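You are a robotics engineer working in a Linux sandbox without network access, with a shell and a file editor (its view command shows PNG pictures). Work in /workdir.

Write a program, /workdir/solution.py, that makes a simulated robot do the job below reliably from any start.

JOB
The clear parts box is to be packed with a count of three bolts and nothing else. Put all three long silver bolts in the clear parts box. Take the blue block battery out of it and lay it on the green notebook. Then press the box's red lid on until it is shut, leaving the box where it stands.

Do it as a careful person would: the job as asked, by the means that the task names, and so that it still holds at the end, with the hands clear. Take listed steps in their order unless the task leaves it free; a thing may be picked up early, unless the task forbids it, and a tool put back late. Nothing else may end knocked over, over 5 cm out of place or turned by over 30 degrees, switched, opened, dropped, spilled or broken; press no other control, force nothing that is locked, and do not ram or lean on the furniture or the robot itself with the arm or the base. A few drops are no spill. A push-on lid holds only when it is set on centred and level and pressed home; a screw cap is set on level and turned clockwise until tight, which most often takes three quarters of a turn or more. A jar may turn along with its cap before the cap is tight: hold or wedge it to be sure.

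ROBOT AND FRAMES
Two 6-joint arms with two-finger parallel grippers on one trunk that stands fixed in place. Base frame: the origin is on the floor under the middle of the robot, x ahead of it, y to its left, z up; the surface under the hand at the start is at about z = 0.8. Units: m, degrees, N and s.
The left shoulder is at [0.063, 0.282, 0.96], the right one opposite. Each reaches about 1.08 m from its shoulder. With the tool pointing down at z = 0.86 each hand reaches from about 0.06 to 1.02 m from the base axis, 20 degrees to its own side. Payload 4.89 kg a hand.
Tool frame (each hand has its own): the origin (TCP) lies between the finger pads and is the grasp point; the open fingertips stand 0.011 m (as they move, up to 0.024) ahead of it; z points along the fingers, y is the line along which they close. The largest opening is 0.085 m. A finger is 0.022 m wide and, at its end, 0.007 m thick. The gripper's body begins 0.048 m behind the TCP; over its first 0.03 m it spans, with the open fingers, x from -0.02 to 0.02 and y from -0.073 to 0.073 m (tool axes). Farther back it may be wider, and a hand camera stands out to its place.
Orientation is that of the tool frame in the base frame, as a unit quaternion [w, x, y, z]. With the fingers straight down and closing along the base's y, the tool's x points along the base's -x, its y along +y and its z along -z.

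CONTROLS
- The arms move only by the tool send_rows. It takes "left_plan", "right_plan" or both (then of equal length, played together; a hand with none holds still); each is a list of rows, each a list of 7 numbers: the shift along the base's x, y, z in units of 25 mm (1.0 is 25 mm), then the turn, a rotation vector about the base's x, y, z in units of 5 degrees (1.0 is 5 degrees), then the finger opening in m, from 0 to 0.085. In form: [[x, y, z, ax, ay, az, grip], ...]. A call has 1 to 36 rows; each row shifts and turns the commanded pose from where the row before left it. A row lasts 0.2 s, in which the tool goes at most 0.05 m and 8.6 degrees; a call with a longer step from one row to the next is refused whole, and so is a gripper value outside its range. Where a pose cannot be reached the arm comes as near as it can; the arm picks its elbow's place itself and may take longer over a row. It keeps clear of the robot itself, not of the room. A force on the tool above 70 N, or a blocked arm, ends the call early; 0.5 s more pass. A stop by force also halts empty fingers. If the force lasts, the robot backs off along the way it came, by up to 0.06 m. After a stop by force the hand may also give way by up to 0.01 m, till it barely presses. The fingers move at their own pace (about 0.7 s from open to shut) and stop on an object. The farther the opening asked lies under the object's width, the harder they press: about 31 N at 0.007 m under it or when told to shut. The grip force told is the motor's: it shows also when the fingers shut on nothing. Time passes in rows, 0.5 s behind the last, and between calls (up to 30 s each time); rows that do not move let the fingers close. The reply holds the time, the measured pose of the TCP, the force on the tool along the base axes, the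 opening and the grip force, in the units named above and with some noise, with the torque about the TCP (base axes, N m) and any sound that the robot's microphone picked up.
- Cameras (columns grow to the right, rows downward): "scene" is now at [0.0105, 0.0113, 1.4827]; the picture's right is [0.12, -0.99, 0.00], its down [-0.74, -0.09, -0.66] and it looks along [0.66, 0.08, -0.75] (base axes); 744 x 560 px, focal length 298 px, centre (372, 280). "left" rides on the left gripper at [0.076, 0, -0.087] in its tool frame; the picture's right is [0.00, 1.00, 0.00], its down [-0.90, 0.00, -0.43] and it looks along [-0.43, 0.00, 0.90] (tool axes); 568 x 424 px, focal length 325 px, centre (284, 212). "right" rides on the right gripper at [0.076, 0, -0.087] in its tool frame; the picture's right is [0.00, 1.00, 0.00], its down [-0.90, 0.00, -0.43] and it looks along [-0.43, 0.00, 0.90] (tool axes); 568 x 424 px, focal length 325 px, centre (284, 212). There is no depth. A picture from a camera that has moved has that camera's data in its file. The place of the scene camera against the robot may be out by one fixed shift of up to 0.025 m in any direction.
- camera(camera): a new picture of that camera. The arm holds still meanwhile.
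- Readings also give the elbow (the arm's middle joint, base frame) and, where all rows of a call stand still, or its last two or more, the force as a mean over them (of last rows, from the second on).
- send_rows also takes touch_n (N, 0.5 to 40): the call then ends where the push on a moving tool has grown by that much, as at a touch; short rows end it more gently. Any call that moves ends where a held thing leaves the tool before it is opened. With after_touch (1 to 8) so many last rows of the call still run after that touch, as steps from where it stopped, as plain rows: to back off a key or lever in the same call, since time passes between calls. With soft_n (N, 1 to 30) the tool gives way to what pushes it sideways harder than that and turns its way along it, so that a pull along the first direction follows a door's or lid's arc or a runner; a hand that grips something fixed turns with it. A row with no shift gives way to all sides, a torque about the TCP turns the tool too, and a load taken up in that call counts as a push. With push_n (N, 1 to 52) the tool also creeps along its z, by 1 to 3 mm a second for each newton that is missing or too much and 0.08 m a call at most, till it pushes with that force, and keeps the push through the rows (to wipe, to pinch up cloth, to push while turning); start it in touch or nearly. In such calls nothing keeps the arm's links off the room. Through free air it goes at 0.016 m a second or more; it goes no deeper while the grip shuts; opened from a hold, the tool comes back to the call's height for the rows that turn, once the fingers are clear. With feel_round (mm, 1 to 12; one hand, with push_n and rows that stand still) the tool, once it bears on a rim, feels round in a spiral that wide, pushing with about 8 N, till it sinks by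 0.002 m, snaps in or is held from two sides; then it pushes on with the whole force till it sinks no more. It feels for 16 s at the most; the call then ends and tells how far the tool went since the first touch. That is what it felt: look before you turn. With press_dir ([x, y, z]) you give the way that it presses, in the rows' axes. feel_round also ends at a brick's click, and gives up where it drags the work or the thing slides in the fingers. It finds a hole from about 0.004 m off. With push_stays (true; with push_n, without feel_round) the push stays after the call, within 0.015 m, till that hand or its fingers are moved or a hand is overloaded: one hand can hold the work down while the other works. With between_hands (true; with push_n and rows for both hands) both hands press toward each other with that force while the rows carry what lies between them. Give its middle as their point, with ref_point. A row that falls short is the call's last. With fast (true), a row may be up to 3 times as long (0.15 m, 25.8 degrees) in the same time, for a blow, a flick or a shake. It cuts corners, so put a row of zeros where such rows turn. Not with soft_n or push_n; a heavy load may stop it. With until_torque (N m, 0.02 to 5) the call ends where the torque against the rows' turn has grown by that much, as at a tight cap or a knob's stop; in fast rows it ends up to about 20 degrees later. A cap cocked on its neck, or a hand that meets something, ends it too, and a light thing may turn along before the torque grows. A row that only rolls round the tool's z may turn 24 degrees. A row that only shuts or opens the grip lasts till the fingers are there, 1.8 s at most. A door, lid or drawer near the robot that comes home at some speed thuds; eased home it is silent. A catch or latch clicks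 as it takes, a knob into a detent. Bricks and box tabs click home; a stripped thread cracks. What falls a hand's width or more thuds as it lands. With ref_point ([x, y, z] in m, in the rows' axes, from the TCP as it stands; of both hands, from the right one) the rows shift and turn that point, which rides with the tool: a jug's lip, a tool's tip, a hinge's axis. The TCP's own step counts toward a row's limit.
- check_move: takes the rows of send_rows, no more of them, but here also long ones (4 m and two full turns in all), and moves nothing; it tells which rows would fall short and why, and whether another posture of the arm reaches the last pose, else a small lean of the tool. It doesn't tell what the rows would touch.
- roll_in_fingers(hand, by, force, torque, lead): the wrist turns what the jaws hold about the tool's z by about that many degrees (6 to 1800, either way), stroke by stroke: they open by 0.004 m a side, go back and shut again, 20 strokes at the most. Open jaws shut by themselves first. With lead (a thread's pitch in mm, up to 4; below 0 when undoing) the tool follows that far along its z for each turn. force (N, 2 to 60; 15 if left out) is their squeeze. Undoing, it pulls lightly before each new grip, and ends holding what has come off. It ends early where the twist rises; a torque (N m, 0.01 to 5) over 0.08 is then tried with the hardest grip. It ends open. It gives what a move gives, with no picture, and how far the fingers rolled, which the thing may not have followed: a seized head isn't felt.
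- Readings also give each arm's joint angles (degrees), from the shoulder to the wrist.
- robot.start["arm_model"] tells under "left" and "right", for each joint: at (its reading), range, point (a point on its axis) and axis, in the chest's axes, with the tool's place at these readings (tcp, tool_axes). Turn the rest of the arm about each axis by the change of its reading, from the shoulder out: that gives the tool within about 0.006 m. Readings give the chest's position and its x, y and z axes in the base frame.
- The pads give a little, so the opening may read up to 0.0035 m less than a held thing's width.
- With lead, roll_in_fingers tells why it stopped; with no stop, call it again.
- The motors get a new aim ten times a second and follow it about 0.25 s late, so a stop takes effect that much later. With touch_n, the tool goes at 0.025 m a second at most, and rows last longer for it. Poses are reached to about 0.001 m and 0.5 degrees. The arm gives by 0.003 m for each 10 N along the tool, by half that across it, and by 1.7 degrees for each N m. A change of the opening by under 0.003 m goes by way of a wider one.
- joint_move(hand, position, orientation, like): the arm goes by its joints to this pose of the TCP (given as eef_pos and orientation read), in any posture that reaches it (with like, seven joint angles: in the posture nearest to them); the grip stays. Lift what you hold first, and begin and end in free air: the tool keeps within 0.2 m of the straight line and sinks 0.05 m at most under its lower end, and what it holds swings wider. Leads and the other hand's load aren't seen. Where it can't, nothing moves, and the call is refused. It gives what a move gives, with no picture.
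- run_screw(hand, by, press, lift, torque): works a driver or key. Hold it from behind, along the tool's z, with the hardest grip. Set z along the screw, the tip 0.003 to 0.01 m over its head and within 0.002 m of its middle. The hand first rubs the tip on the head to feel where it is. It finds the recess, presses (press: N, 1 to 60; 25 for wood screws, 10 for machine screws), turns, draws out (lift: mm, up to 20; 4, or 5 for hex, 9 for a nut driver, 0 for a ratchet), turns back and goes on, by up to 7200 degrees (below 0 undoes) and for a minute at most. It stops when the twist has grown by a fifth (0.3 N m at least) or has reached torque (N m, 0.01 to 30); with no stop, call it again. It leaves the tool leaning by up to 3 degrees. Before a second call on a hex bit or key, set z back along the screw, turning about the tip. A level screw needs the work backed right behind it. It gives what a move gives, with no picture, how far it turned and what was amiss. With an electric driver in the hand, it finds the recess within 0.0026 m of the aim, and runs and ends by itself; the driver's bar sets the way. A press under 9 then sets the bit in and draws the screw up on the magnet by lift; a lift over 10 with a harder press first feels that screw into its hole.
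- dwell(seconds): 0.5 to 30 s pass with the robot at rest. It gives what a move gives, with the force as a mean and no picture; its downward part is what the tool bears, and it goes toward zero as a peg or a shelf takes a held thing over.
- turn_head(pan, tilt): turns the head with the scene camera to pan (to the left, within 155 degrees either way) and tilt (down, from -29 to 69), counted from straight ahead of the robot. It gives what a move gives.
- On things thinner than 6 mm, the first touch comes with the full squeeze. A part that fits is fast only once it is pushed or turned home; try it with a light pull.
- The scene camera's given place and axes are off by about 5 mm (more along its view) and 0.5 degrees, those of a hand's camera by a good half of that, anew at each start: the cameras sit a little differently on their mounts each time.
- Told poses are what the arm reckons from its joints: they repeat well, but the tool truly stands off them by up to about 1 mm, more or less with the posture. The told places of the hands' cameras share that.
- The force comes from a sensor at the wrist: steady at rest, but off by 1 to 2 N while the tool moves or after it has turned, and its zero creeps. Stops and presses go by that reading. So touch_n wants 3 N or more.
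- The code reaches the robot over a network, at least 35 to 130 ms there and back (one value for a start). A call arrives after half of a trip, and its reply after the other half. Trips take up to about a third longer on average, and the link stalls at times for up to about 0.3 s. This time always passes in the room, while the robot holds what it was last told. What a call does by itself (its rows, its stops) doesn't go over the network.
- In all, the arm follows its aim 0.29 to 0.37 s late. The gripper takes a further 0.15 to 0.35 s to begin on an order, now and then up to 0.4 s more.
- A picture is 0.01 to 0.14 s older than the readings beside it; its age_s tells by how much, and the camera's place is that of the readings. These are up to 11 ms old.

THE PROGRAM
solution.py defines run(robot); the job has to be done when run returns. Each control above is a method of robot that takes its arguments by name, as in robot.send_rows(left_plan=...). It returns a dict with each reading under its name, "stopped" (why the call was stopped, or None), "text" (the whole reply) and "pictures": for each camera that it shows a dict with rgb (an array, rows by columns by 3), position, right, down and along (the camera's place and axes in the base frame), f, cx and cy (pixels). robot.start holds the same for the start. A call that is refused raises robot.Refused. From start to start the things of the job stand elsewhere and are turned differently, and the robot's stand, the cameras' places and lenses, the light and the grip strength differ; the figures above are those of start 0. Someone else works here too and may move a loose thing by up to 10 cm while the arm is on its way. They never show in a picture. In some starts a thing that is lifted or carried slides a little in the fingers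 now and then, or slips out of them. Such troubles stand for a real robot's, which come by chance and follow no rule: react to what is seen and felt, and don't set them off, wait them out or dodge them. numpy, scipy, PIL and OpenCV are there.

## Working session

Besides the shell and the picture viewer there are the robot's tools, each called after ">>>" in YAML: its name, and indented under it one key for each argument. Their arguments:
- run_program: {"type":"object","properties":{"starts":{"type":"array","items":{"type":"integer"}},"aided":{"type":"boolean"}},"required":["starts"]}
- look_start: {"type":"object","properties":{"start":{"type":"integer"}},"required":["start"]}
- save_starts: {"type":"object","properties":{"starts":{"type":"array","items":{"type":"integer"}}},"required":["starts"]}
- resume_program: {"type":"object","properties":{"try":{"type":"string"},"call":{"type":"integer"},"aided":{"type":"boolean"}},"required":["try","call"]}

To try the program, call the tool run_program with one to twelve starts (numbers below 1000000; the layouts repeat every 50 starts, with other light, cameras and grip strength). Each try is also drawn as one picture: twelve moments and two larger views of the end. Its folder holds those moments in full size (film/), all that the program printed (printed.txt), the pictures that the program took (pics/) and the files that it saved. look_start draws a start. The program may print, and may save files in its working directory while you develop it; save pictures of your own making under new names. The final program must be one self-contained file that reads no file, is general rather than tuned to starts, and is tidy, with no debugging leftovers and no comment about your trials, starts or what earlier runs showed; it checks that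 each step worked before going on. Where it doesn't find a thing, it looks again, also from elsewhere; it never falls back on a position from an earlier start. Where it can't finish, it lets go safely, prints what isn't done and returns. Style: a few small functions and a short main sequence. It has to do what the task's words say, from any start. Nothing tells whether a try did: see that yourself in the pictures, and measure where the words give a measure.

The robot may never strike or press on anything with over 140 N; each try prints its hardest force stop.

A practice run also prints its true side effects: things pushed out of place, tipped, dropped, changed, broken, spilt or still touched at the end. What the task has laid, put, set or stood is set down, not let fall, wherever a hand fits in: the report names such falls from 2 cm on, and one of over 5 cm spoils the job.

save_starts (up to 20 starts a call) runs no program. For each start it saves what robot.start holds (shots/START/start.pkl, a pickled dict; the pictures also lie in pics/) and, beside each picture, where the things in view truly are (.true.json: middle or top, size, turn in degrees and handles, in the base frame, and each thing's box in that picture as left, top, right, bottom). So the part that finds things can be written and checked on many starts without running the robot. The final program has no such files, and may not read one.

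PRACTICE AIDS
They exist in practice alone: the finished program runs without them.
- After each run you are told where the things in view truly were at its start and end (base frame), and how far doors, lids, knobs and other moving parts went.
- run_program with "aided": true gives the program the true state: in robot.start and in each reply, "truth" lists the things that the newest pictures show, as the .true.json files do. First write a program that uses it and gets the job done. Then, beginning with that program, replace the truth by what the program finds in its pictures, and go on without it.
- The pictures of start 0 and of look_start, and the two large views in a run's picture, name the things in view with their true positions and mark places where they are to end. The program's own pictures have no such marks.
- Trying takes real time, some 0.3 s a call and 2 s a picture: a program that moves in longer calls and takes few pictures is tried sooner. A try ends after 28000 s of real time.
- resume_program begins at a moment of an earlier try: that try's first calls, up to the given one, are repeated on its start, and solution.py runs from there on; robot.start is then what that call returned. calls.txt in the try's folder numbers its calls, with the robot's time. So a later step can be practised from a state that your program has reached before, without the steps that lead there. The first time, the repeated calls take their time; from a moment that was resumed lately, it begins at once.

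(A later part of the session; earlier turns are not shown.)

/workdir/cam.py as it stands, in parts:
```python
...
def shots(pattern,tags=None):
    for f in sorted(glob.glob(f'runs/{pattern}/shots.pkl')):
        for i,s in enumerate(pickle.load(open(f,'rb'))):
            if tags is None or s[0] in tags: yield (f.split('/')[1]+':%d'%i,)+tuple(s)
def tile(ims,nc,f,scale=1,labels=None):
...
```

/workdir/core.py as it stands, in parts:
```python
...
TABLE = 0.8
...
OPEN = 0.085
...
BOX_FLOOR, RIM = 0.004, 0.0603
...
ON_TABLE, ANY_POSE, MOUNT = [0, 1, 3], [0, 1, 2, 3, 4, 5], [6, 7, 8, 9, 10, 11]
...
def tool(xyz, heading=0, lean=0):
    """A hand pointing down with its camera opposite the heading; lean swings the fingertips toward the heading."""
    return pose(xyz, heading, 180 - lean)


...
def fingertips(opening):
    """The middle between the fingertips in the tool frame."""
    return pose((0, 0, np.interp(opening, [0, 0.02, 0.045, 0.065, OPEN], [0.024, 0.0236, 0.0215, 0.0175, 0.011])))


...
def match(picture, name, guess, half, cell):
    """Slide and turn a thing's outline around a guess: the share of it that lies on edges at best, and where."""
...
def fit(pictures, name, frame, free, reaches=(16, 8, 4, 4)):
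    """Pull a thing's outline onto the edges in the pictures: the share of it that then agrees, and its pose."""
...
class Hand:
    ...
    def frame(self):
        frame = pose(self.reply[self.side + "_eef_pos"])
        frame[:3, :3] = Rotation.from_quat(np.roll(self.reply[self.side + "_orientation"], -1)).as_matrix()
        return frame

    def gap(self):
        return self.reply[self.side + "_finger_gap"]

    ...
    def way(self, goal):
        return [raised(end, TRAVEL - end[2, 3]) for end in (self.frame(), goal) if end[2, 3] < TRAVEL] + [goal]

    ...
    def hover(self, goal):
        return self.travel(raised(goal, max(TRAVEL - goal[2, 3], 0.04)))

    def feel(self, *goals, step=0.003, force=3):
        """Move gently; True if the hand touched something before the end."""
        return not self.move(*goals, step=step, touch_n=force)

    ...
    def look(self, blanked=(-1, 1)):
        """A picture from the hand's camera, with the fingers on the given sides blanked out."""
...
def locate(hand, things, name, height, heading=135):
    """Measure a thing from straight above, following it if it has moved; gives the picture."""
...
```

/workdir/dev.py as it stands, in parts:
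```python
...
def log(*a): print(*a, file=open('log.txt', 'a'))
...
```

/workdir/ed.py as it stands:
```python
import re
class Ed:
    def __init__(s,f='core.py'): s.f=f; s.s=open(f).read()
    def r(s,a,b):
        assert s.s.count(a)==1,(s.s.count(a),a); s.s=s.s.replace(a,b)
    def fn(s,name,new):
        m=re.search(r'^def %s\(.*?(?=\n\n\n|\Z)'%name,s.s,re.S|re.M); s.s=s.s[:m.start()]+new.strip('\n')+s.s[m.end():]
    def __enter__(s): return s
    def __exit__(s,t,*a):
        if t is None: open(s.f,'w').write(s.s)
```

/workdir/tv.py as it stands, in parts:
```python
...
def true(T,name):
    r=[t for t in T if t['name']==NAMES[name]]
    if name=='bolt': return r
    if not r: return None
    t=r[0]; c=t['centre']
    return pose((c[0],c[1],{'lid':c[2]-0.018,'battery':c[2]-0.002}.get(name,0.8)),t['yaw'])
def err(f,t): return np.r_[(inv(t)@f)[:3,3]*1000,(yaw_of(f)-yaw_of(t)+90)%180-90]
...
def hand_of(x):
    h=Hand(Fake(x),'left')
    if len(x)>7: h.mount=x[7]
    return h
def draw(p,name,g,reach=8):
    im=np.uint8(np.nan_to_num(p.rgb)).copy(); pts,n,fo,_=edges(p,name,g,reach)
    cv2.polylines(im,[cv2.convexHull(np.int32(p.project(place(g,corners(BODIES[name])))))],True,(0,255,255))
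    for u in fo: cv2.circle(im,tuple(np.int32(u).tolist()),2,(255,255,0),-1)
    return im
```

>>> run_program:
  starts: [3,4,5,6,8,9,10,11]
  aided: true

```text
start 3: the program ran to its end; ended at 241 s after 173 calls; force stops 0; side effects: none; picture: runs/017_start3/film.png
truly, at the start (base frame, m): long bolt middle [0.712, 0.001, 0.817], turned 136.0 degrees; clear parts box middle [0.976, 0.156, 0.83], turned -135.0 degrees; long bolt middle [0.784, -0.069, 0.817], turned 136.0 degrees; long bolt middle [0.768, 0.058, 0.817], turned 136.0 degrees; block battery middle [0.951, 0.131, 0.828], turned -135.0 degrees; notebook middle [0.777, -0.006, 0.806], turned -134.0 degrees; hand brush middle [0.568, -0.133, 0.818], turned -132.0 degrees; lid middle [0.689, -0.18, 0.818], turned -135.0 degrees; pliers middle [0.744, -0.291, 0.808], turned -143.0 degrees
truly, at the end (base frame, m): clear parts box middle [0.976, 0.156, 0.83], turned -135.0 degrees; block battery middle [0.773, -0.007, 0.822], turned 10.0 degrees; notebook middle [0.777, -0.006, 0.806], turned -134.0 degrees; cross screwdriver middle [0.894, -0.145, 0.815], turned -131.0 degrees; lid middle [0.976, 0.156, 0.859], turned -135.0 degrees; hand brush middle [0.568, -0.133, 0.818], turned -132.0 degrees; spare servo middle [1.032, -0.049, 0.821], turned -150.0 degrees; pliers middle [0.744, -0.291, 0.808], turned -143.0 degrees; spare servo middle [1.11, -0.049, 0.821], turned -110.0 degrees; burnt out servo middle [1.085, -0.131, 0.82], turned -127.0 degrees
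truly, parts that move: fan rotor turns from 0 (shut) to 360 (open) degrees: 0 at the start, 0 to 0 on the way, 0 at the end; top tool cabinet drawer slides from 0 (shut) to 315 (open) mm: 0 at the start, 0 to 0 on the way, 0 at the end; upper arm link turns from 15 (shut) to 165 (open) degrees: 42.8 at the start, 42.8 to 42.8 on the way, 42.8 at the end; second tool cabinet drawer slides from 0 (shut) to 315 (open) mm: 0 at the start, 0 to 0 on the way, 0 at the end

start 4: the program ran to its end; ended at 266 s after 191 calls; force stops 0; side effects: none; picture: runs/017_start4/film.png
truly, at the start (base frame, m): long bolt middle [0.753, -0.072, 0.817], turned -129.0 degrees; clear parts box middle [0.94, 0.12, 0.83], turned -135.0 degrees; long bolt middle [0.815, 0.006, 0.817], turned -129.0 degrees; long bolt middle [0.69, -0.022, 0.817], turned -129.0 degrees; block battery middle [0.916, 0.096, 0.828], turned -135.0 degrees; notebook middle [0.754, -0.007, 0.806], turned -39.0 degrees; hand brush middle [0.533, -0.169, 0.818], turned -132.0 degrees; lid middle [0.654, -0.216, 0.818], turned -135.0 degrees; pliers middle [0.709, -0.327, 0.808], turned -143.0 degrees
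truly, at the end (base frame, m): clear parts box middle [0.942, 0.125, 0.83], turned -134.0 degrees; block battery middle [0.755, -0.005, 0.822], turned 10.0 degrees; notebook middle [0.754, -0.007, 0.806], turned -39.0 degrees; lid middle [0.942, 0.125, 0.859], turned -134.0 degrees; cross screwdriver middle [0.859, -0.18, 0.815], turned -131.0 degrees; spare servo middle [0.997, -0.085, 0.821], turned -150.0 degrees; hand brush middle [0.533, -0.169, 0.818], turned -132.0 degrees; hex key middle [1.05, 0.018, 0.802], turned -125.0 degrees; pliers middle [0.709, -0.327, 0.808], turned -143.0 degrees; spare servo middle [1.075, -0.085, 0.821], turned -110.0 degrees; burnt out servo middle [1.05, -0.166, 0.82], turned -127.0 degrees
truly, parts that move: fan rotor turns from 0 (shut) to 360 (open) degrees: 0 at the start, 0 to 0 on the way, 0 at the end; top tool cabinet drawer slides from 0 (shut) to 315 (open) mm: 0 at the start, 0 to 0 on the way, 0 at the end; second tool cabinet drawer slides from 0 (shut) to 315 (open) mm: 0 at the start, 0 to 0 on the way, 0 at the end

start 5: the program ran to its end; ended at 288 s after 185 calls; force stops 0; side effects: none; picture: runs/017_start5/film.png
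truly, at the start (base frame, m): long bolt middle [0.587, -0.001, 0.817], turned 143.0 degrees; clear parts box middle [0.87, 0.12, 0.83], turned -135.0 degrees; long bolt middle [0.667, -0.061, 0.817], turned 143.0 degrees; long bolt middle [0.635, 0.063, 0.817], turned 143.0 degrees; block battery middle [0.845, 0.095, 0.828], turned -135.0 degrees; notebook middle [0.652, 0.0, 0.806], turned -127.0 degrees; lid middle [0.583, -0.216, 0.818], turned -135.0 degrees; hand brush middle [0.462, -0.169, 0.818], turned -132.0 degrees; pliers middle [0.638, -0.327, 0.808], turned -143.0 degrees
truly, at the end (base frame, m): clear parts box middle [0.868, 0.124, 0.83], turned -136.0 degrees; block battery middle [0.649, 0.001, 0.822], turned 10.0 degrees; notebook middle [0.652, 0.0, 0.806], turned -127.0 degrees; lid middle [0.868, 0.124, 0.859], turned -136.0 degrees; cross screwdriver middle [0.788, -0.18, 0.815], turned -131.0 degrees; hand brush middle [0.462, -0.169, 0.818], turned -132.0 degrees; spare servo middle [0.926, -0.085, 0.821], turned -150.0 degrees; pliers middle [0.638, -0.327, 0.808], turned -143.0 degrees; insulating tape middle [0.643, -0.502, 0.809], turned -135.0 degrees
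truly, parts that move: fan rotor turns from 0 (shut) to 360 (open) degrees: 0 at the start, 0 to 0 on the way, 0 at the end; top tool cabinet drawer slides from 0 (shut) to 315 (open) mm: 0 at the start, 0 to 0 on the way, 0 at the end; second tool cabinet drawer slides from 0 (shut) to 315 (open) mm: 0 at the start, 0 to 0 on the way, 0 at the end

start 6: the program ran to its end; ended at 387 s after 245 calls; force stops 0; side effects: none; picture: runs/017_start6/film.png
truly, at the start (base frame, m): clear parts box middle [0.905, 0.156, 0.83], turned -135.0 degrees; long bolt middle [0.701, 0.089, 0.817], turned -25.0 degrees; long bolt middle [0.758, -0.025, 0.817], turned -25.0 degrees; block battery middle [0.88, 0.131, 0.828], turned -135.0 degrees; notebook middle [0.728, 0.033, 0.806], turned 65.0 degrees; lid middle [0.619, -0.18, 0.818], turned -135.0 degrees; hand brush middle [0.498, -0.133, 0.818], turned -132.0 degrees; pliers middle [0.673, -0.291, 0.808], turned -143.0 degrees; cross screwdriver middle [0.824, -0.145, 0.815], turned -131.0 degrees
truly, at the end (base frame, m): clear parts box middle [0.909, 0.16, 0.83], turned -137.0 degrees; block battery middle [0.728, 0.038, 0.822], turned 10.0 degrees; notebook middle [0.728, 0.032, 0.806], turned 65.0 degrees; lid middle [0.909, 0.16, 0.859], turned -137.0 degrees; cross screwdriver middle [0.824, -0.145, 0.815], turned -131.0 degrees; spare servo middle [0.962, -0.049, 0.821], turned -150.0 degrees; hand brush middle [0.498, -0.133, 0.818], turned -132.0 degrees; pliers middle [0.673, -0.291, 0.808], turned -143.0 degrees; spare servo middle [1.039, -0.049, 0.821], turned -110.0 degrees; burnt out servo middle [1.015, -0.131, 0.82], turned -127.0 degrees; insulating tape middle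 [0.679, -0.467, 0.809], turned -135.0 degrees
truly, parts that move: fan rotor turns from 0 (shut) to 360 (open) degrees: 0 at the start, 0 to 0 on the way, 0 at the end; top tool cabinet drawer slides from 0 (shut) to 315 (open) mm: 0 at the start, 0 to 0 on the way, 0 at the end; upper arm link turns from 15 (shut) to 165 (open) degrees: 42.8 at the start, 42.8 to 42.8 on the way, 42.8 at the end; second tool cabinet drawer slides from 0 (shut) to 315 (open) mm: 0 at the start, 0 to 0 on the way, 0 at the end; board socket slides from 0 (shut) to 0 (open) mm: -0 at the start, -0 to -0 on the way, -0 at the end; reset button slides from 0 (shut) to 1 (open) mm: -0 at the start, -0 to -0 on the way, -0 at the end

start 8: the program ran to its end; ended at 263 s after 178 calls; force stops 0; side effects: none; picture: runs/017_start8/film.png
truly, at the start (base frame, m): long bolt middle [0.733, 0.087, 0.817], turned -41.0 degrees; clear parts box middle [0.87, 0.191, 0.83], turned -135.0 degrees; long bolt middle [0.658, 0.153, 0.817], turned -41.0 degrees; long bolt middle [0.68, 0.027, 0.817], turned -41.0 degrees; block battery middle [0.845, 0.166, 0.828], turned -135.0 degrees; notebook middle [0.668, 0.091, 0.806], turned 49.0 degrees; lid middle [0.583, -0.145, 0.818], turned -135.0 degrees; hand brush middle [0.462, -0.098, 0.818], turned -132.0 degrees; pliers middle [0.638, -0.256, 0.808], turned -143.0 degrees; cross screwdriver middle [0.788, -0.11, 0.815], turned -131.0 degrees; insulating tape middle [0.643, -0.431, 0.809], turned -135.0 degrees; black fan lead middle [0.801, -0.298, 0.802]
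truly, at the end (base frame, m): clear parts box middle [0.87, 0.193, 0.83], turned -134.0 degrees; block battery middle [0.67, 0.096, 0.822], turned 10.0 degrees; notebook middle [0.668, 0.091, 0.806], turned 49.0 degrees; lid middle [0.87, 0.193, 0.859], turned -134.0 degrees; cross screwdriver middle [0.788, -0.11, 0.815], turned -131.0 degrees; hand brush middle [0.462, -0.098, 0.818], turned -132.0 degrees; spare servo middle [0.926, -0.014, 0.821], turned -150.0 degrees; hex key middle [0.979, 0.088, 0.802], turned -125.0 degrees; pliers middle [0.638, -0.256, 0.808], turned -143.0 degrees; insulating tape middle [0.643, -0.431, 0.809], turned -135.0 degrees; spare servo middle [1.004, -0.014, 0.821], turned -110.0 degrees
truly, parts that move: fan rotor turns from 0 (shut) to 360 (open) degrees: 0 at the start, 0 to 0 on the way, 0 at the end; top tool cabinet drawer slides from 0 (shut) to 315 (open) mm: 0 at the start, 0 to 0 on the way, 0 at the end; second tool cabinet drawer slides from 0 (shut) to 315 (open) mm: 0 at the start, 0 to 0 on the way, 0 at the end; board socket slides from 0 (shut) to 0 (open) mm: -0 at the start, -0 to -0 on the way, -0 at the end

start 9: the program ran to its end; ended at 320 s after 210 calls; force stops 0; side effects: none; picture: runs/017_start9/film.png
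truly, at the start (base frame, m): long bolt middle [0.653, -0.047, 0.817], turned -147.0 degrees; clear parts box middle [0.87, 0.12, 0.83], turned -135.0 degrees; long bolt middle [0.609, 0.02, 0.817], turned -147.0 degrees; block battery middle [0.845, 0.095, 0.828], turned -135.0 degrees; notebook middle [0.674, 0.015, 0.806], turned -57.0 degrees; lid middle [0.583, -0.216, 0.818], turned -135.0 degrees; hand brush middle [0.462, -0.169, 0.818], turned -132.0 degrees; pliers middle [0.638, -0.327, 0.808], turned -143.0 degrees; cross screwdriver middle [0.788, -0.18, 0.815], turned -131.0 degrees; black fan lead middle [0.801, -0.369, 0.802]; insulating tape middle [0.643, -0.502, 0.809], turned -135.0 degrees
truly, at the end (base frame, m): clear parts box middle [0.869, 0.121, 0.83], turned -135.0 degrees; block battery middle [0.676, 0.015, 0.822], turned 10.0 degrees; notebook middle [0.675, 0.014, 0.806], turned -57.0 degrees; lid middle [0.869, 0.121, 0.859], turned -135.0 degrees; cross screwdriver middle [0.788, -0.18, 0.815], turned -131.0 degrees; spare servo middle [0.926, -0.085, 0.821], turned -150.0 degrees; hand brush middle [0.462, -0.169, 0.818], turned -132.0 degrees; insulating tape middle [0.643, -0.502, 0.809], turned -135.0 degrees; pliers middle [0.638, -0.327, 0.808], turned -143.0 degrees; spare servo middle [1.004, -0.085, 0.821], turned -110.0 degrees; burnt out servo middle [0.979, -0.166, 0.82], turned -127.0 degrees
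truly, parts that move: fan rotor turns from 0 (shut) to 360 (open) degrees: 0 at the start, 0 to 0 on the way, 0 at the end; top tool cabinet drawer slides from 0 (shut) to 315 (open) mm: 0 at the start, 0 to 0 on the way, 0 at the end; second tool cabinet drawer slides from 0 (shut) to 315 (open) mm: 0 at the start, 0 to 0 on the way, 0 at the end; board socket slides from 0 (shut) to 0 (open) mm: -0 at the start, -0 to -0 on the way, -0 at the end

start 10: the program ran to its end; ended at 243 s after 168 calls; force stops 0; side effects: none; picture: runs/017_start10/film.png
truly, at the start (base frame, m): long bolt middle [0.725, -0.031, 0.817], turned -138.0 degrees; clear parts box middle [0.905, 0.156, 0.83], turned -135.0 degrees; long bolt middle [0.799, 0.036, 0.817], turned -138.0 degrees; long bolt middle [0.671, 0.028, 0.817], turned -138.0 degrees; block battery middle [0.88, 0.131, 0.828], turned -135.0 degrees; notebook middle [0.736, 0.033, 0.806], turned -48.0 degrees; lid middle [0.619, -0.18, 0.818], turned -135.0 degrees; hand brush middle [0.498, -0.133, 0.818], turned -132.0 degrees; pliers middle [0.674, -0.291, 0.808], turned -143.0 degrees; cross screwdriver middle [0.824, -0.145, 0.815], turned -131.0 degrees
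truly, at the end (base frame, m): clear parts box middle [0.906, 0.155, 0.83], turned -135.0 degrees; block battery middle [0.74, 0.03, 0.826], turned 92.0 degrees; notebook middle [0.736, 0.033, 0.806], turned -48.0 degrees; lid middle [0.906, 0.155, 0.859], turned -135.0 degrees; cross screwdriver middle [0.824, -0.145, 0.815], turned -131.0 degrees; spare servo middle [0.962, -0.049, 0.821], turned -150.0 degrees; hand brush middle [0.498, -0.133, 0.818], turned -132.0 degrees; pliers middle [0.674, -0.291, 0.808], turned -143.0 degrees; spare servo middle [1.039, -0.049, 0.821], turned -110.0 degrees; burnt out servo middle [1.015, -0.131, 0.82], turned -127.0 degrees; insulating tape middle [0.679, -0.467, 0.809], turned -135.0 degrees
truly, parts that move: fan rotor turns from 0 (shut) to 360 (open) degrees: 0 at the start, 0 to 0 on the way, 0 at the end; top tool cabinet drawer slides from 0 (shut) to 315 (open) mm: 0 at the start, 0 to 0 on the way, 0 at the end; upper arm link turns from 15 (shut) to 165 (open) degrees: 42.8 at the start, 42.8 to 42.8 on the way, 42.8 at the end; second tool cabinet drawer slides from 0 (shut) to 315 (open) mm: 0 at the start, 0 to 0 on the way, 0 at the end; board socket slides from 0 (shut) to 0 (open) mm: -0 at the start, -0 to -0 on the way, -0 at the end

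start 11: the program ran to its end; ended at 238 s after 154 calls; force stops 0; side effects: none; picture: runs/017_start11/film.png
truly, at the start (base frame, m): long bolt middle [0.741, 0.003, 0.817], turned -34.0 degrees; clear parts box middle [0.87, 0.12, 0.83], turned -135.0 degrees; long bolt middle [0.658, 0.059, 0.817], turned -34.0 degrees; long bolt middle [0.696, -0.063, 0.817], turned -34.0 degrees; block battery middle [0.845, 0.096, 0.828], turned -135.0 degrees; notebook middle [0.676, -0.001, 0.806], turned 56.0 degrees; lid middle [0.583, -0.216, 0.818], turned -135.0 degrees; pliers middle [0.638, -0.327, 0.808], turned -143.0 degrees; hand brush middle [0.462, -0.169, 0.818], turned -132.0 degrees; cross screwdriver middle [0.788, -0.18, 0.815], turned -131.0 degrees; black fan lead middle [0.801, -0.369, 0.802]; insulating tape middle [0.644, -0.502, 0.809], turned -135.0 degrees
truly, at the end (base frame, m): clear parts box middle [0.87, 0.122, 0.83], turned -135.0 degrees; block battery middle [0.677, 0.004, 0.822], turned 10.0 degrees; notebook middle [0.676, -0.001, 0.806], turned 56.0 degrees; lid middle [0.87, 0.122, 0.859], turned -135.0 degrees; cross screwdriver middle [0.788, -0.18, 0.815], turned -131.0 degrees; hand brush middle [0.462, -0.169, 0.818], turned -132.0 degrees; spare servo middle [0.926, -0.085, 0.821], turned -150.0 degrees; pliers middle [0.638, -0.327, 0.808], turned -143.0 degrees; insulating tape middle [0.644, -0.502, 0.809], turned -135.0 degrees; spare servo middle [1.004, -0.085, 0.821], turned -110.0 degrees; burnt out servo middle [0.979, -0.166, 0.82], turned -127.0 degrees
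truly, parts that move: fan rotor turns from 0 (shut) to 360 (open) degrees: 0 at the start, 0 to 0 on the way, 0 at the end; top tool cabinet drawer slides from 0 (shut) to 315 (open) mm: 0 at the start, 0 to 0 on the way, 0 at the end; second tool cabinet drawer slides from 0 (shut) to 315 (open) mm: 0 at the start, 0 to 0 on the way, 0 at the end; board socket slides from 0 (shut) to 0 (open) mm: -0 at the start, -0 to -0 on the way, -0 at the end
```

```bash
cd /workdir && cat > sum.sh <<'E'
#!/bin/bash
for d in "$@"; do echo "== $d"; grep -E "^(pick_|put_|lay_|press_|seated|find_batt|CHANGE|cpu|RESULT)|SLIP|stopped" runs/$d/log.txt | sed -E 's/ err .* gap/ gap/; s/_bolt -> True//; s/ -> True/+/; s/ -> False/-/; s/find_battery -> \[(\w+) .*/\1/; s/^seated <\S+ \S+ (\S+)\|.*>/z\1/; s/CHANGE (.)\w+ /\1/; s/\|.*SLIP/> SLIP/' | cut -c1-100 | tr '\n' ';'; echo; cat runs/$d/printed.txt | tail -3; done
E
./sum.sh 017_start{3,4,5,6,8,9,10,11}; for s in 4 5 6; do grep -E "TRUE clear|^(pick_l|put|lay_|press)" runs/017_start$s/log.txt | tr -s ' ' | sed 's/TRUE clear parts//' | tr '\n' ';'; echo; done
```

```text
== 017_start3
pick;put;T290;pick;put;T279;pick;put;T164;standing;lay_battery+;flat;z799.2-;pick_lid+;z842.1+;z841.6+;press_lid+;z840.1+;flat;cpu 13 shots 38;
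== 017_start4
pick;put_bolt-;F225;pick_bolt-;F2;pick;put_bolt-;F259;pick;put;T185;standing;lay_battery+;flat;z798.7-;pick_lid+;z842.5+;z841.3+;press_lid+;z839.9+;flat;cpu 14 shots 42;
== 017_start5
pick;put;T304;pick;put;T216;pick;put;T257;standing;lay_battery+;flat;z799.4-;pick_lid+;z850.6-;z799.4-;pick_lid+;z842.4+;z841.8+;press_lid+;z840.5+;flat;cpu 12 shots 42;
== 017_start6
pick_bolt-;F0;pick;put;T274;pick;put;T223;pick;put;T167;standing;lay_battery+;flat;z799.4-;pick_lid+;z852.2-;z799.7-;pick_lid+;z851.0-;z799.6-;pick_lid+;z842.2+;z842.2+;press_lid+;z840.6+;flat;cpu 17 shots 58;
== 017_start8
pick;  t50 move <823.8 158.6 913.1> SLIP ;put_bolt-;F0;pick;put;T197;pick;put;T293;pick;put;T195;standing;lay_battery+;flat;z799.5-;pick_lid+;z842.9+;z842.2+;press_lid+;z840.6+;flat;cpu 14 shots 39;
== 017_start9
pick;put;T312;pick;  t84 move <740.7 25.5 912.5> SLIP ;put_bolt-;F3;pick_bolt-;F3;pick;put;T260;pick_bolt-;F1;pick;put;T187;standing;lay_battery+;flat;z799.3-;pick_lid+;z842.4+;z841.9+;press_lid+;z840.8+;flat;cpu 16 shots 44;
== 017_start10
pick;put;T286;pick;put;T197;pick;put;T195;standing;lay_battery+;edgewise;z799.3-;pick_lid+;z842.5+;z842.1+;press_lid+;z840.7+;edgewise;cpu 13 shots 38;
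== 017_start11
pick;put;T276;pick;put;T216;pick;put;T241;standing;lay_battery+;flat;z799.0-;pick_lid+;z842.6+;z841.6+;press_lid+;z840.5+;flat;cpu 12 shots 33;
  box [0.94, 0.12, 0.83] -135.0 0;put_bolt -> False;  box [0.941, 0.121, 0.83] -135.0 0;put_bolt -> False;  box [0.942, 0.124, 0.83] -134.0 0;put_bolt -> True;lay_battery -> True;pick_lid -> True;  box [0.941, 0.125, 0.83] -134.0 0;press_lid -> True;  box [0.942, 0.125, 0.83] -134.0 0;
  box [0.87, 0.12, 0.83] -135.0 0;put_bolt -> True;put_bolt -> True;put_bolt -> True;lay_battery -> True;pick_lid -> True;  box [0.868, 0.124, 0.83] -136.0 0;pick_lid -> True;  box [0.867, 0.124, 0.83] -136.0 0;press_lid -> True;
  box [0.905, 0.156, 0.83] -135.0 0;put_bolt -> True;put_bolt -> True;put_bolt -> True;lay_battery -> True;pick_lid -> True;  box [0.907, 0.158, 0.83] -136.0 0;pick_lid -> True;  box [0.908, 0.16, 0.83] -136.0 0;pick_lid -> True;  box [0.908, 0.159, 0.83] -137.0 0;press_lid -> True;  box [0.909, 0.16, 0.83] -137.0 0;
```

View /workdir/runs/017_start6/film.png

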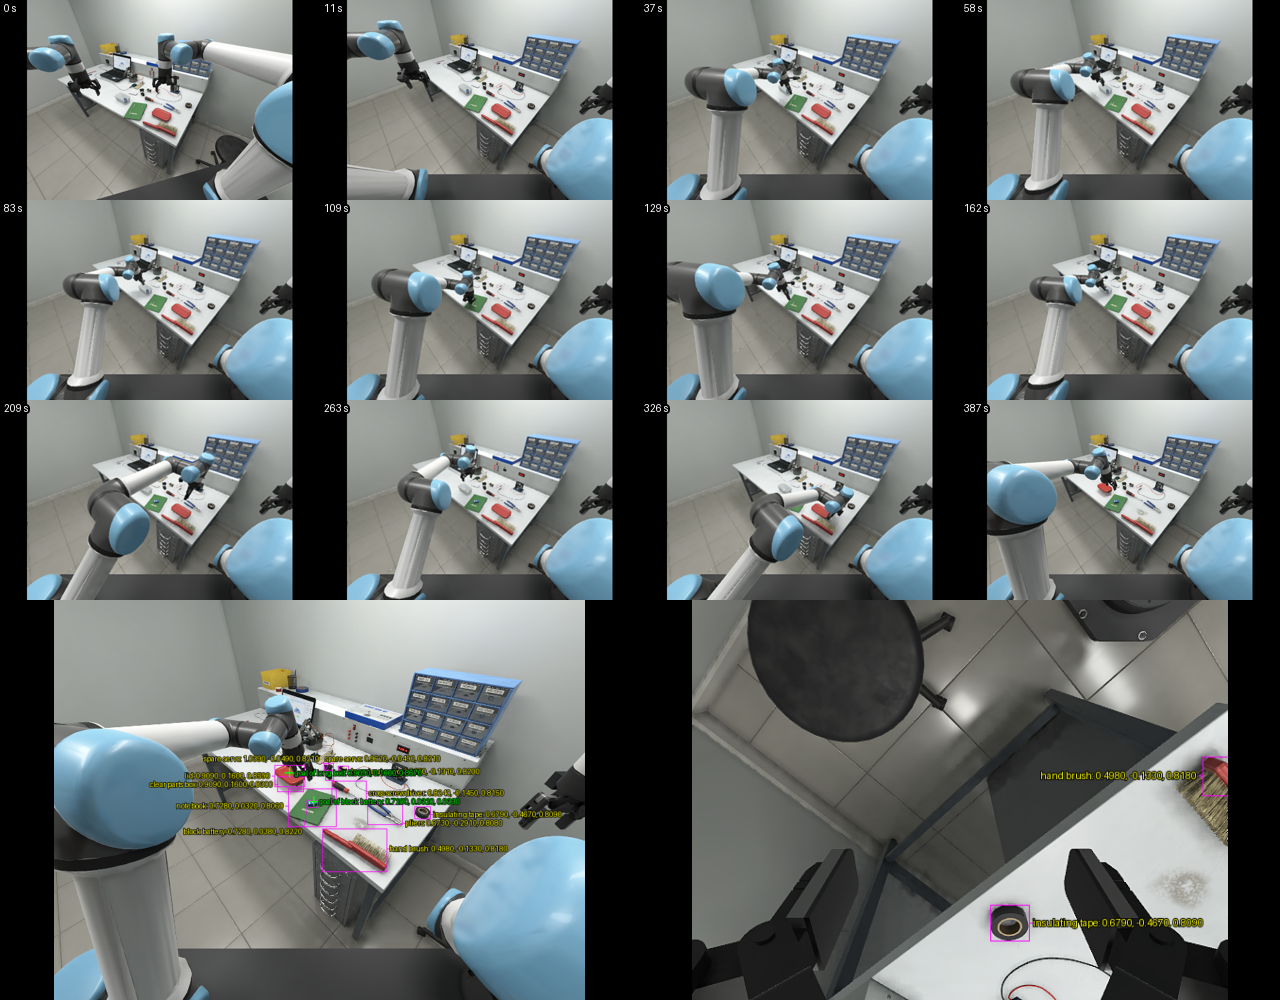

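```bash
cd /workdir && grep -B12 -A3 "put_bolt -> False" runs/017_start4/log.txt | grep -v "look #" | cut -c1-140; echo; for s in 5 6; do grep -E -B7 "^seated <\S+ \S+ 85" runs/017_start$s/log.txt | grep -v "look #"| cut -c1-150; grep -B8 "pick_lid" runs/017_start$s/log.txt >/dev/null; grep -B1 "choose_grip.*0.065" runs/017_start$s/log.txt | grep fit; done; echo; grep -B10 -A5 "lay_battery" runs/017_start10/log.txt | grep -v "look #"| cut -c1-140
```

```text
      TRUE long bolt [0.951, 0.134, 0.889] -44.0 32
      TRUE long bolt [0.689, -0.02, 0.816] -129.0 30
fit box -> [0.5963 <938.6 121.5 800.0|48.5 0.0 0.0>]
  t52 move <944.2 141.4 910.5|138.2 -13.5 -15.0> err [-0.2  1.   0.5] gap 0.0035 F [-1. -2.  1.]  
      TRUE long bolt [0.948, 0.137, 0.89] -41.0 32
fit box -> [0.5217 <938.5 121.4 800.0|-131.5 0.0 0.0>]
  t53 move <944.7 140.0 909.7|138.7 -13.3 -15.1> err [ 0.4 -0.3 -0.3] gap 0.0035 F [-1. -2.  1.]  
      TRUE long bolt [0.948, 0.136, 0.889] -40.0 32
fit box -> [0.5614 <938.7 121.3 800.0|-131.5 0.0 0.0>]
put_bolt -> False
  t57 feel <944.9 139.8 835.0|138.7 -13.3 -15.1> err [ 0.2 -0.2 35. ] gap 0.0035 F [-1. -0.  0.] TOUCH 
  grip 0.0115 -> 0.012 F [-0.  0.  1.]  
  t60 move <944.5 140.1 910.4|138.7 -13.3 -15.1> err [-0.3  0.2  0.4] gap 0.012 F [-1.  0.  0.]  
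--
      TRUE long bolt [0.78, -0.029, 0.816] -127.0 30
      TRUE long bolt [0.952, 0.135, 0.889] -44.0 27
fit box -> [0.8148 <937.5 124.6 800.0|45.0 0.0 0.0>]
  t102 move <945.4 143.2 910.1|135.0 -14.1 -14.1> err [0.9 0.  0.1] gap 0.0035 F [-2. -2.  1.]  
      TRUE long bolt [0.95, 0.138, 0.89] -44.0 27
fit box -> [0.5398 <938.6 122.1 800.0|48.6 0.0 0.0>]
  t103 move <944.1 141.3 909.6|138.5 -13.2 -14.7> err [-0.2  0.2 -0.4] gap 0.0035 F [-1. -2.  2.]  
      TRUE long bolt [0.949, 0.136, 0.89] -41.0 27
fit box -> [0.5478 <938.9 122.0 800.0|48.5 0.0 0.0>]
put_bolt -> False
  t108 feel <944.4 141.3 835.2|138.4 -13.2 -14.8> err [ 0.3  0.  35.2] gap 0.0035 F [ 0. -1.  0.] TOUCH 
  grip 0.0115 -> 0.012 F [-0. -0. -0.]  
  t110 move <943.9 141.3 909.7|138.4 -13.2 -14.8> err [-0.5  0.  -0.3] gap 0.012 F [-0.  0. -0.]  

  t186 move <801.6 52.7 914.4|-134.8 8.9 -8.3> err [0.3 0.1 0.1] gap 0.05 F [ 0. -0. -1.]  
      TRUE lid [0.87, 0.12, 0.909] -135.0 0
fit lid -> [1 <869.6 120.1 890.1|45.0 -0.2 0.0>]
carry_lid -> <88.4 1.0 44.0|-179.8 -0.4 -12.1>
  t188 move <798.6 49.7 888.0|-134.7 11.1 -10.3> err [ 0.9  0.2 -0.8] gap 0.05 F [ 1.  0. -0.]  
  t194 feel <801.1 55.1 875.1|-135.1 10.5 -6.6> err [ 0.1  2.4 12.3] gap 0.05 F [ 0. -0. -0.] TOUCH 
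seated <868.3 123.2 850.6|45.0 -0.0 2.4> -> False
fit box -> [1 <868.8 120.2 800.0|45.1 0.0 0.0>]
fit box -> [1 <867.3 123.5 800.0|44.4 0.0 0.0>]
  t236 move <836.7 86.4 913.5|-134.8 7.8 -8.9> err [-0.2 -0.7 -0.1] gap 0.05 F [-0.  1. -0.]  
      TRUE lid [0.905, 0.155, 0.909] -135.0 1
fit lid -> [1 <904.4 154.5 890.5|45.1 -0.1 -0.0>]
carry_lid -> <89.3 -0.4 42.2|-179.9 0.8 -11.7>
  t239 move <833.6 84.0 888.0|-134.8 9.9 -10.8> err [-0.2 -0.2  0.6] gap 0.05 F [-0.  0.  0.]  
  t243 feel <841.8 86.6 875.2|-135.2 10.7 -6.0> err [ 4.8 -0.8 13.7] gap 0.05 F [-0.  0.  2.] TOUCH 
seated <908.3 155.9 852.2|45.2 -0.1 4.1> -> False
--
  t285 move <836.7 89.3 913.3|-135.2 8.4 -9.2> err [-0.4  0.1  0.1] gap 0.05 F [ 1. -0. -1.]  
      TRUE lid [0.906, 0.158, 0.909] -136.0 1
fit lid -> [1 <905.9 157.6 890.9|44.5 -0.4 -0.1>]
carry_lid -> <90.1 0.1 42.8|-179.6 0.4 -12.0>
  t287 move <834.0 86.9 887.7|-135.6 10.0 -10.8> err [0.1 0.8 0.4] gap 0.05 F [ 1. -0. -0.]  
  t292 feel <841.6 88.4 873.6|-135.5 11.2 -6.2> err [ 4.5 -0.9 12.2] gap 0.05 F [-0. -0. -0.] TOUCH 
seated <909.5 157.9 851.0|44.5 -0.3 4.0> -> False
fit box -> [1 <904.7 155.4 800.0|45.1 0.0 0.0>]
fit box -> [1 <906.3 157.5 800.0|44.4 0.0 0.0>]
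fit box -> [1 <907.6 159.4 800.0|43.6 0.0 0.0>]

fit standing battery -> [1 <880.5 130.0 804.0|45.2 0.0 0.0>]
fit edgewise battery -> [0.4208 <886.0 135.5 804.0|44.6 0.0 0.0>]
find_battery -> [standing battery <880.5 130.0 804.0|45.2 0.0 0.0>]
choose_grip -> [<870.5 120.0 856.9|45.2 19.9 -19.7> 0.0305]
  t134 move <871.0 120.1 909.6|45.3 19.9 -19.5> err [ 0.5  0.1 -0.4] gap 0.0307 F [ 2. -4. -1.]  
  t137 feel <870.9 120.0 857.1|45.4 19.9 -20.0> err [0.4 0.  0.2] gap 0.0304 F [ 0. -0.  0.]  
  grip 0.0000 -> 0.0177 F [ 0. -1.  0.]  
  t144 move <733.7 60.8 865.3|99.8 -61.2 -10.6> err [ 0.3 -0.2 -0.4] gap 0.0177 F [-4.  3.  1.]  
  t147 feel <734.1 61.0 840.8|99.7 -61.3 -10.7> err [ 0.7  0.  17.1] gap 0.0177 F [-0. -0.  1.] TOUCH 
lay_battery -> True
  grip 0.0257 -> 0.0255 F [-0.  0.  0.]  
  t149 move <733.1 60.9 909.9|99.7 -61.4 -10.7> err [-1.  -0.1 -0.1] gap 0.0255 F [ 0. -0. -1.]  
  t153 move <702.7 66.4 1026.8|135.4 -10.6 -10.6> err [0.3 0.2 0.5] gap 0.0853 F [2. 1. 1.]  
      TRUE long bolt [0.908, 0.16, 0.806] -56.0 159
      TRUE block battery [0.74, 0.03, 0.826] 92.0 90
```

```bash
cd /workdir && cat > t1.py <<'E'
from tv import *
ims=[];lab=[]
for x in shots('01[67]*',['put_bolt<g']):
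    p=hand_of(x).look(); t=true(x[3],'box')
    s,f=match(p,'box',t,0.12,0.004); a,g=fit([p],'box',f,ON_TABLE); a2,g2=fit([p],'box',t,ON_TABLE,(8,4,4))
    if a<0.9 or a2<0.9: print(x[0],round(s,2),round(a,2),err(g,t),round(a2,2),err(g2,t))
    if x[0] in('017_start4:7',) or (a<0.6 and not ims): ims+=[draw(p,'box',g,16)]
S=list(shots('017_start6',['carry_lid<g']))
ims.append(S[2][2]['rgb'])
tile(ims,2,'o.png',1)
E
python3 t1.py; cat e.py | head -50
```

```text
016_start7:12 0.37 0.31 [-27.25  -2.9    0.     4.34] 0.92 [ 0.22  0.44  0.   -0.09]
017_start10:10 0.35 0.84 [ 0.4  -4.01  0.    0.03] 1.0 [0.53 0.94 0.   0.04]
017_start10:11 0.36 0.86 [ 0.71 -4.08  0.    0.04] 1.0 [0.85 0.98 0.   0.04]
017_start10:15 0.35 0.65 [-0.09 -1.74  0.   -3.11] 0.99 [0.63 1.   0.   0.11]
017_start10:19 0.35 0.85 [ 0.55 -4.12  0.    0.17] 0.99 [0.67 0.84 0.   0.08]
017_start10:20 0.36 0.65 [ 0.13 -1.88  0.   -3.15] 0.99 [0.77 0.9  0.   0.03]
017_start11:7 0.45 0.82 [-0.01 -5.74  0.   -0.09] 1.0 [ 0.02 -0.8   0.   -0.03]
017_start11:11 0.45 0.82 [ 0.12 -5.83  0.   -0.07] 1.0 [ 0.15 -0.92  0.   -0.09]
017_start11:15 0.46 0.62 [-0.17 -3.7   0.   -3.28] 1.0 [ 0.29 -0.97  0.   -0.03]
017_start3:9 0.46 0.58 [ 1.16 -2.78  0.    3.52] 1.0 [0.66 0.08 0.   0.25]
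017_start3:10 0.48 0.85 [ 1.04 -4.87  0.    0.25] 1.0 [1.06 0.24 0.   0.23]
017_start3:14 0.46 0.8 [ 0.5  -4.92  0.    0.2 ] 1.0 [0.52 0.02 0.   0.27]
017_start3:15 0.48 0.83 [ 0.67 -4.78  0.    0.19] 1.0 [0.68 0.35 0.   0.25]
017_start3:19 0.47 0.81 [-0.06 -4.99  0.    0.65] 1.0 [-0.1  -0.02  0.    0.67]
017_start3:20 0.47 0.82 [ 0.21 -4.99  0.    0.71] 1.0 [0.17 0.18 0.   0.68]
017_start4:7 0.37 0.55 [-0.09 -2.13  0.    3.47] 0.99 [-0.72  0.57  0.    0.03]
017_start4:8 0.39 0.51 [ 0.1  -2.05  0.    3.52] 1.0 [-0.42  0.65  0.    0.04]
017_start4:9 0.39 0.56 [ 0.06 -1.84  0.    3.49] 1.0 [-0.48  0.86  0.    0.06]
017_start4:16 0.37 0.82 [-0.11 -5.02  0.    0.03] 1.0 [0.15 0.13 0.   0.09]
017_start4:17 0.38 0.56 [ 0.93 -2.47  0.    3.54] 1.0 [0.37 0.22 0.   0.12]
017_start4:18 0.39 0.54 [ 0.8  -2.2   0.    3.55] 1.0 [0.3  0.51 0.   0.09]
017_start4:22 0.37 0.79 [ 0.1  -4.53  0.   -0.37] 1.0 [ 0.35  0.59  0.   -0.32]
017_start4:23 0.38 0.56 [ 0.8  -2.37  0.    3.14] 0.99 [ 0.23  0.35  0.   -0.26]
017_start8:10 0.38 0.8 [ 0.05 -4.62  0.    0.23] 1.0 [0.06 0.37 0.   0.36]
017_start8:11 0.38 0.18 [ 2.41 25.06  0.   25.81] 1.0 [0.18 0.14 0.   0.37]
017_start8:15 0.38 0.79 [-0.01 -5.37  0.    0.37] 1.0 [-0.04 -0.31  0.    0.38]
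017_start8:16 0.4 0.82 [ 0.16 -5.25  0.    0.32] 1.0 [ 0.16 -0.09  0.    0.36]
017_start8:20 0.39 0.8 [ 0.06 -4.81  0.   -0.07] 1.0 [ 0.09  0.16  0.   -0.03]
017_start8:21 0.42 0.61 [-0.08 -2.61  0.   -3.35] 1.0 [ 0.36  0.15  0.   -0.03]
017_start9:7 0.37 0.76 [-0.39 -4.9   0.    0.03] 0.96 [-0.31  0.16  0.    0.03]
017_start9:8 0.39 0.66 [ 0.15 -2.52  0.    3.42] 0.98 [-0.59  0.24  0.    0.09]
017_start9:18 0.38 0.63 [ 0.38 -2.63  0.    3.44] 0.98 [-0.45  0.19  0.    0.04]
017_start9:19 0.4 0.62 [ 0.19 -2.7   0.    3.43] 0.98 [-0.47 -0.07  0.    0.09]


SEATING = [(-3, 0, -9, -3, 0), (-3, 0, 0, -3, 0), (3, 0, 0, -3, 0), (3, 0, 5, 0, 0), (2.5, -3, 5, 0, 4), (2.5, -3, 10, 0, 4), (2.5, 3, 10, 0, 4), (2.5, 3, 14, 0, 0), (2.5, 2, 21, 0, 0)]
def experiment(robot):
    hand, things = Hand(robot, "left"), {}
    survey(hand, things)
    rs = np.random.RandomState(1)
    for off, lean in [(0.0825, 6), (0.081, 12), (0.080, 6), (0.079, 18)]:
        locate(hand, things, "box", 0.29, -135)
        locate(hand, things, "lid", 0.31, -135)
        home = things["lid"]
        G = tool((-off, 0, 0.003 + 0.022 * np.sin(np.radians(lean)) * 0.8), 180, -lean) @ pose((-0.011, 0, 0)) @ inv(fingertips(0.05))
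        grip = home @ G
        hand.opening = 0.065
        hand.travel(raised(grip, 0.03)); hand.feel(grip)
        for o in (0.056, 0.052, 0): hand.grip(o)
        hand.move(raised(hand.frame(), 0.05), step=0.02)
        held = held_lid(hand, inv(G))
        if held is None:
            log('RESULT nopick', off, lean); hand.let_go(); continue
        log('RESULT grip', off, lean, fmt(G @ held))
        rim = raised(things["box"], 0.0603)
        hand.move(rim @ pose((-0.2, 0, 0.03)) @ inv(held), raised(rim, 0.03) @ inv(held), step=0.025)
        for dx, dy in [(0, 0), (1.5, 1.5), (-1.5, 1.5), (1.5, -1.5), (-1.5, -1.5)]:
            way = [rim @ pose(((x + dx) / 1000, (y + dy) / 1000, 0), 0, p, r) @ pose((0, 0, -d / 1000)) @ inv(held) for x, y, d, p, r in SEATING]
            hand.move(way[0], step=0.005)
            t = hand.feel(*way[1:], step=0.0025, force=4)
            h2 = held_lid(hand, held)
            if h2 is None: break
            lid = hand.frame() @ h2
            log('RESULT', dx, dy, t, fmt(inv(rim) @ hand.frame() @ held), fmt(inv(rim) @ lid), fmt(G @ h2), hand.reply.get('heard'))
            held = h2
            if lid[2, 3] < 0.845: rim = pose((*lid[:2, 3], 0.8603), yaw_of(lid))
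            hand.move(raised(hand.frame(), 0.035), step=0.01)
        else:
            hand.move(raised(home, 0.09) @ inv(h2), raised(home, 0.015) @ inv(h2))
            hand.feel(raised(home, -0.001) @ inv(h2))
        hand.let_go()
```

View /workdir/o.png

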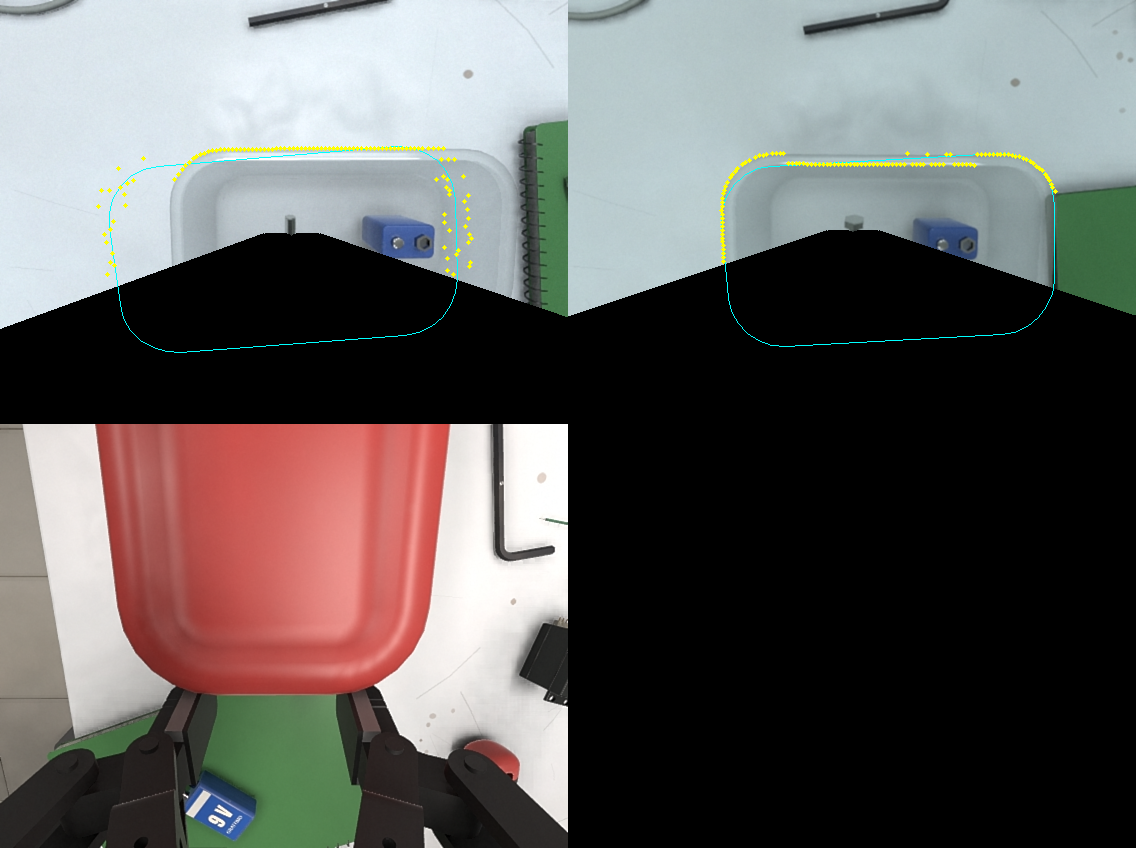

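```bash
cd /workdir && cat > t2.py <<'E'
from ed import Ed
with Ed() as e:
    e.r('''    def rows(self, goals''','''    def holds(self):
        return self.opening == 0 and self.gap() > 0.002

    def rows(self, goals''')
    e.r("if self.aloft and self.opening == 0 and self.gap() > 0.002:","if self.aloft and self.holds():")
    e.r("                self.opening = OPEN\n","                self.opening = 0 if self.holds() else OPEN\n")
    e.r("return hand.hover(hand.frame()) and hand.gap() > 0.002","return hand.hover(hand.frame()) and hand.holds()")
    e.r("span + 0.013","span + 0.011")
    e.fn('put_bolt','''
def put_bolt(hand, things, slot):
    """Lower the held bolt to the box's floor beside the battery; False if it was lost on the way."""
    for _ in range(3):
        release = things["box"] @ tool((slot, 0, BOX_FLOOR + 0.01), 90, -20) @ inv(fingertips(0))
        if not hand.hover(release) or not hand.holds():
            break
        if fit([hand.look()], "box", things["box"], ON_TABLE, (8, 4))[0] > 0.75:
            hand.feel(release, step=0.005)
            return hand.frame()[2, 3] < TABLE + RIM
        locate(hand, things, "box", 0.3)
    return False
''')
E
python3 t2.py; grep -h RESULT runs/01[2-5]*/log.txt | cut -c1-150 | tail -26
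```

```text
RESULT 0 0 2.6 True <-0.4 2.2 47.8|0.1 0.0 -0.4> <0.0 2.4 54.2|0.1 -4.2 -0.1> None
RESULT 0 0 -2.6 True <0.3 -2.7 50.0|0.1 -0.0 -0.1> <0.3 -2.6 50.7|0.1 -0.1 -0.2> None
RESULT grip 0.0825 6 <1.4 0.3 -0.1|-0.1 0.1 1.2>
RESULT 0 0 True <3.5 4.4 -17.9|-0.0 -0.2 -0.6> <3.5 4.9 -17.2|0.2 -0.8 -0.9> <1.4 0.8 0.7|0.1 -0.5 1.0> None
RESULT 1.5 1.5 True <4.9 4.0 -17.5|0.0 -0.4 0.0> <5.0 3.5 -17.8|-0.1 -0.4 0.1> <1.4 0.4 0.3|0.1 -0.5 1.0> None
RESULT -1.5 1.5 True <1.3 4.1 -18.0|0.3 -0.4 -0.2> <1.2 4.7 -18.0|0.4 -0.4 -0.2> <1.4 0.9 0.3|0.1 -0.5 1.0> None
RESULT 1.5 -1.5 True <4.4 0.1 -17.9|0.0 -0.3 -0.1> <4.4 -0.3 -17.8|-0.1 -0.3 -0.1> <1.3 0.6 0.4|0.0 -0.5 1.0> None
RESULT -1.5 -1.5 True <1.3 -0.5 -18.2|-0.1 -0.1 -0.0> <1.4 -0.1 -18.2|0.0 -0.1 -0.1> <1.4 1.0 0.4|0.2 -0.6 0.9> None
RESULT grip 0.081 12 <-0.8 0.3 1.5|-0.2 0.1 1.0>
RESULT 0 0 True <2.2 3.1 -17.6|0.1 -0.2 -0.0> <2.3 3.2 -17.6|0.2 -0.5 -0.4> <-0.6 0.3 1.5|-0.2 -0.2 0.6> None
RESULT 1.5 1.5 True <4.6 3.7 -17.6|0.0 -0.3 0.1> <4.5 3.3 -18.0|-0.0 -0.2 -0.1> <-0.8 -0.1 1.1|-0.2 -0.1 0.4> None
RESULT -1.5 1.5 True <1.5 4.2 -18.1|-0.0 -0.3 -0.2> <1.5 4.7 -17.7|-0.0 -0.3 -0.0> <-0.8 0.4 1.6|-0.2 -0.1 0.6> None
RESULT 1.5 -1.5 True <4.7 0.5 -17.6|-0.1 -0.0 0.1> <4.6 0.0 -18.0|-0.0 -0.1 0.0> <-0.9 -0.1 1.1|-0.2 -0.2 0.5> None
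RESULT -1.5 -1.5 True <1.8 0.1 -18.3|0.0 -0.1 0.0> <1.8 0.3 -17.8|0.1 -0.4 0.2> <-0.9 0.1 1.7|-0.1 -0.5 0.7> None
RESULT grip 0.08 6 <0.9 -0.1 1.2|-0.3 0.1 0.4>
RESULT 0 0 True <3.3 3.2 -17.6|0.3 -0.3 -0.1> <3.1 3.3 -17.9|0.4 -0.3 -0.2> <0.8 -0.0 0.9|-0.2 0.1 0.3> None
RESULT 1.5 1.5 True <4.4 3.3 -18.3|-0.1 -0.3 0.2> <4.3 3.3 -18.0|-0.1 -0.3 0.2> <0.6 0.0 1.2|-0.2 -0.0 0.3> None
RESULT -1.5 1.5 True <1.7 3.5 -18.4|-0.3 -0.0 0.1> <2.0 3.4 -17.9|-0.4 -0.2 -0.1> <0.9 -0.0 1.6|-0.3 -0.1 0.1> None
RESULT 1.5 -1.5 True <3.9 0.7 -17.8|-0.1 -0.2 -0.2> <3.6 0.8 -18.3|-0.1 -0.2 -0.1> <0.6 0.1 1.2|-0.2 -0.2 0.3> None
RESULT -1.5 -1.5 True <1.6 1.0 -18.3|-0.0 -0.2 -0.1> <1.5 0.9 -18.0|-0.0 -0.3 -0.0> <0.5 0.0 1.5|-0.2 -0.2 0.3> None
RESULT grip 0.079 18 <-0.2 0.8 0.8|0.3 0.2 0.1>
RESULT 0 0 True <3.0 2.5 -17.5|-0.1 -0.2 0.1> <2.5 2.4 -17.7|-0.1 -0.3 -0.2> <-0.7 0.7 0.6|0.3 0.1 -0.1> None
RESULT 1.5 1.5 True <4.9 3.8 -17.7|0.2 -0.3 0.1> <5.4 3.9 -17.7|0.3 -0.4 0.2> <-0.2 0.8 0.6|0.5 0.1 -0.0> None
RESULT -1.5 1.5 True <1.7 3.3 -18.1|-0.0 -0.2 -0.0> <1.3 3.3 -17.8|-0.1 -0.1 0.1> <-0.6 0.8 0.9|0.4 0.1 0.1> None
RESULT 1.5 -1.5 True <4.5 0.8 -17.6|0.1 0.0 -0.1> <4.8 0.9 -17.8|0.0 -0.0 -0.2> <-0.3 0.9 0.7|0.4 0.1 -0.0> None
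RESULT -1.5 -1.5 True <2.3 0.8 -17.9|0.0 0.0 -0.1> <2.1 0.7 -17.9|0.1 -0.1 -0.2> <-0.5 0.8 0.7|0.4 -0.0 -0.1> None
```

```bash
cd /workdir && awk '$0 ~ /23[4-9]\.|24[0-4]\./' runs/017_start6/calls.txt | cut -c1-120; head -3 runs/017_start6/calls.txt; python3 -c "
from tv import *
S=list(shots('017_start6',['carry_lid<g'])); print(S[2][7].round(6).tolist())"
```

```text
157 234.0 s camera
158 236.5 s send_rows
159 236.6 s camera
160 238.6 s send_rows
161 243.1 s send_rows
162 244.5 s send_rows
163 244.6 s camera
1 3.1 s send_rows
2 4.6 s send_rows
3 5.9 s turn_head
[[0.999999, 0.001061, 0.000697, 0.002407], [-0.001064, 0.999991, 0.004216, 0.000232], [-0.000692, -0.004217, 0.999991, -0.001491], [0.0, 0.0, 0.0, 1.0]]
```

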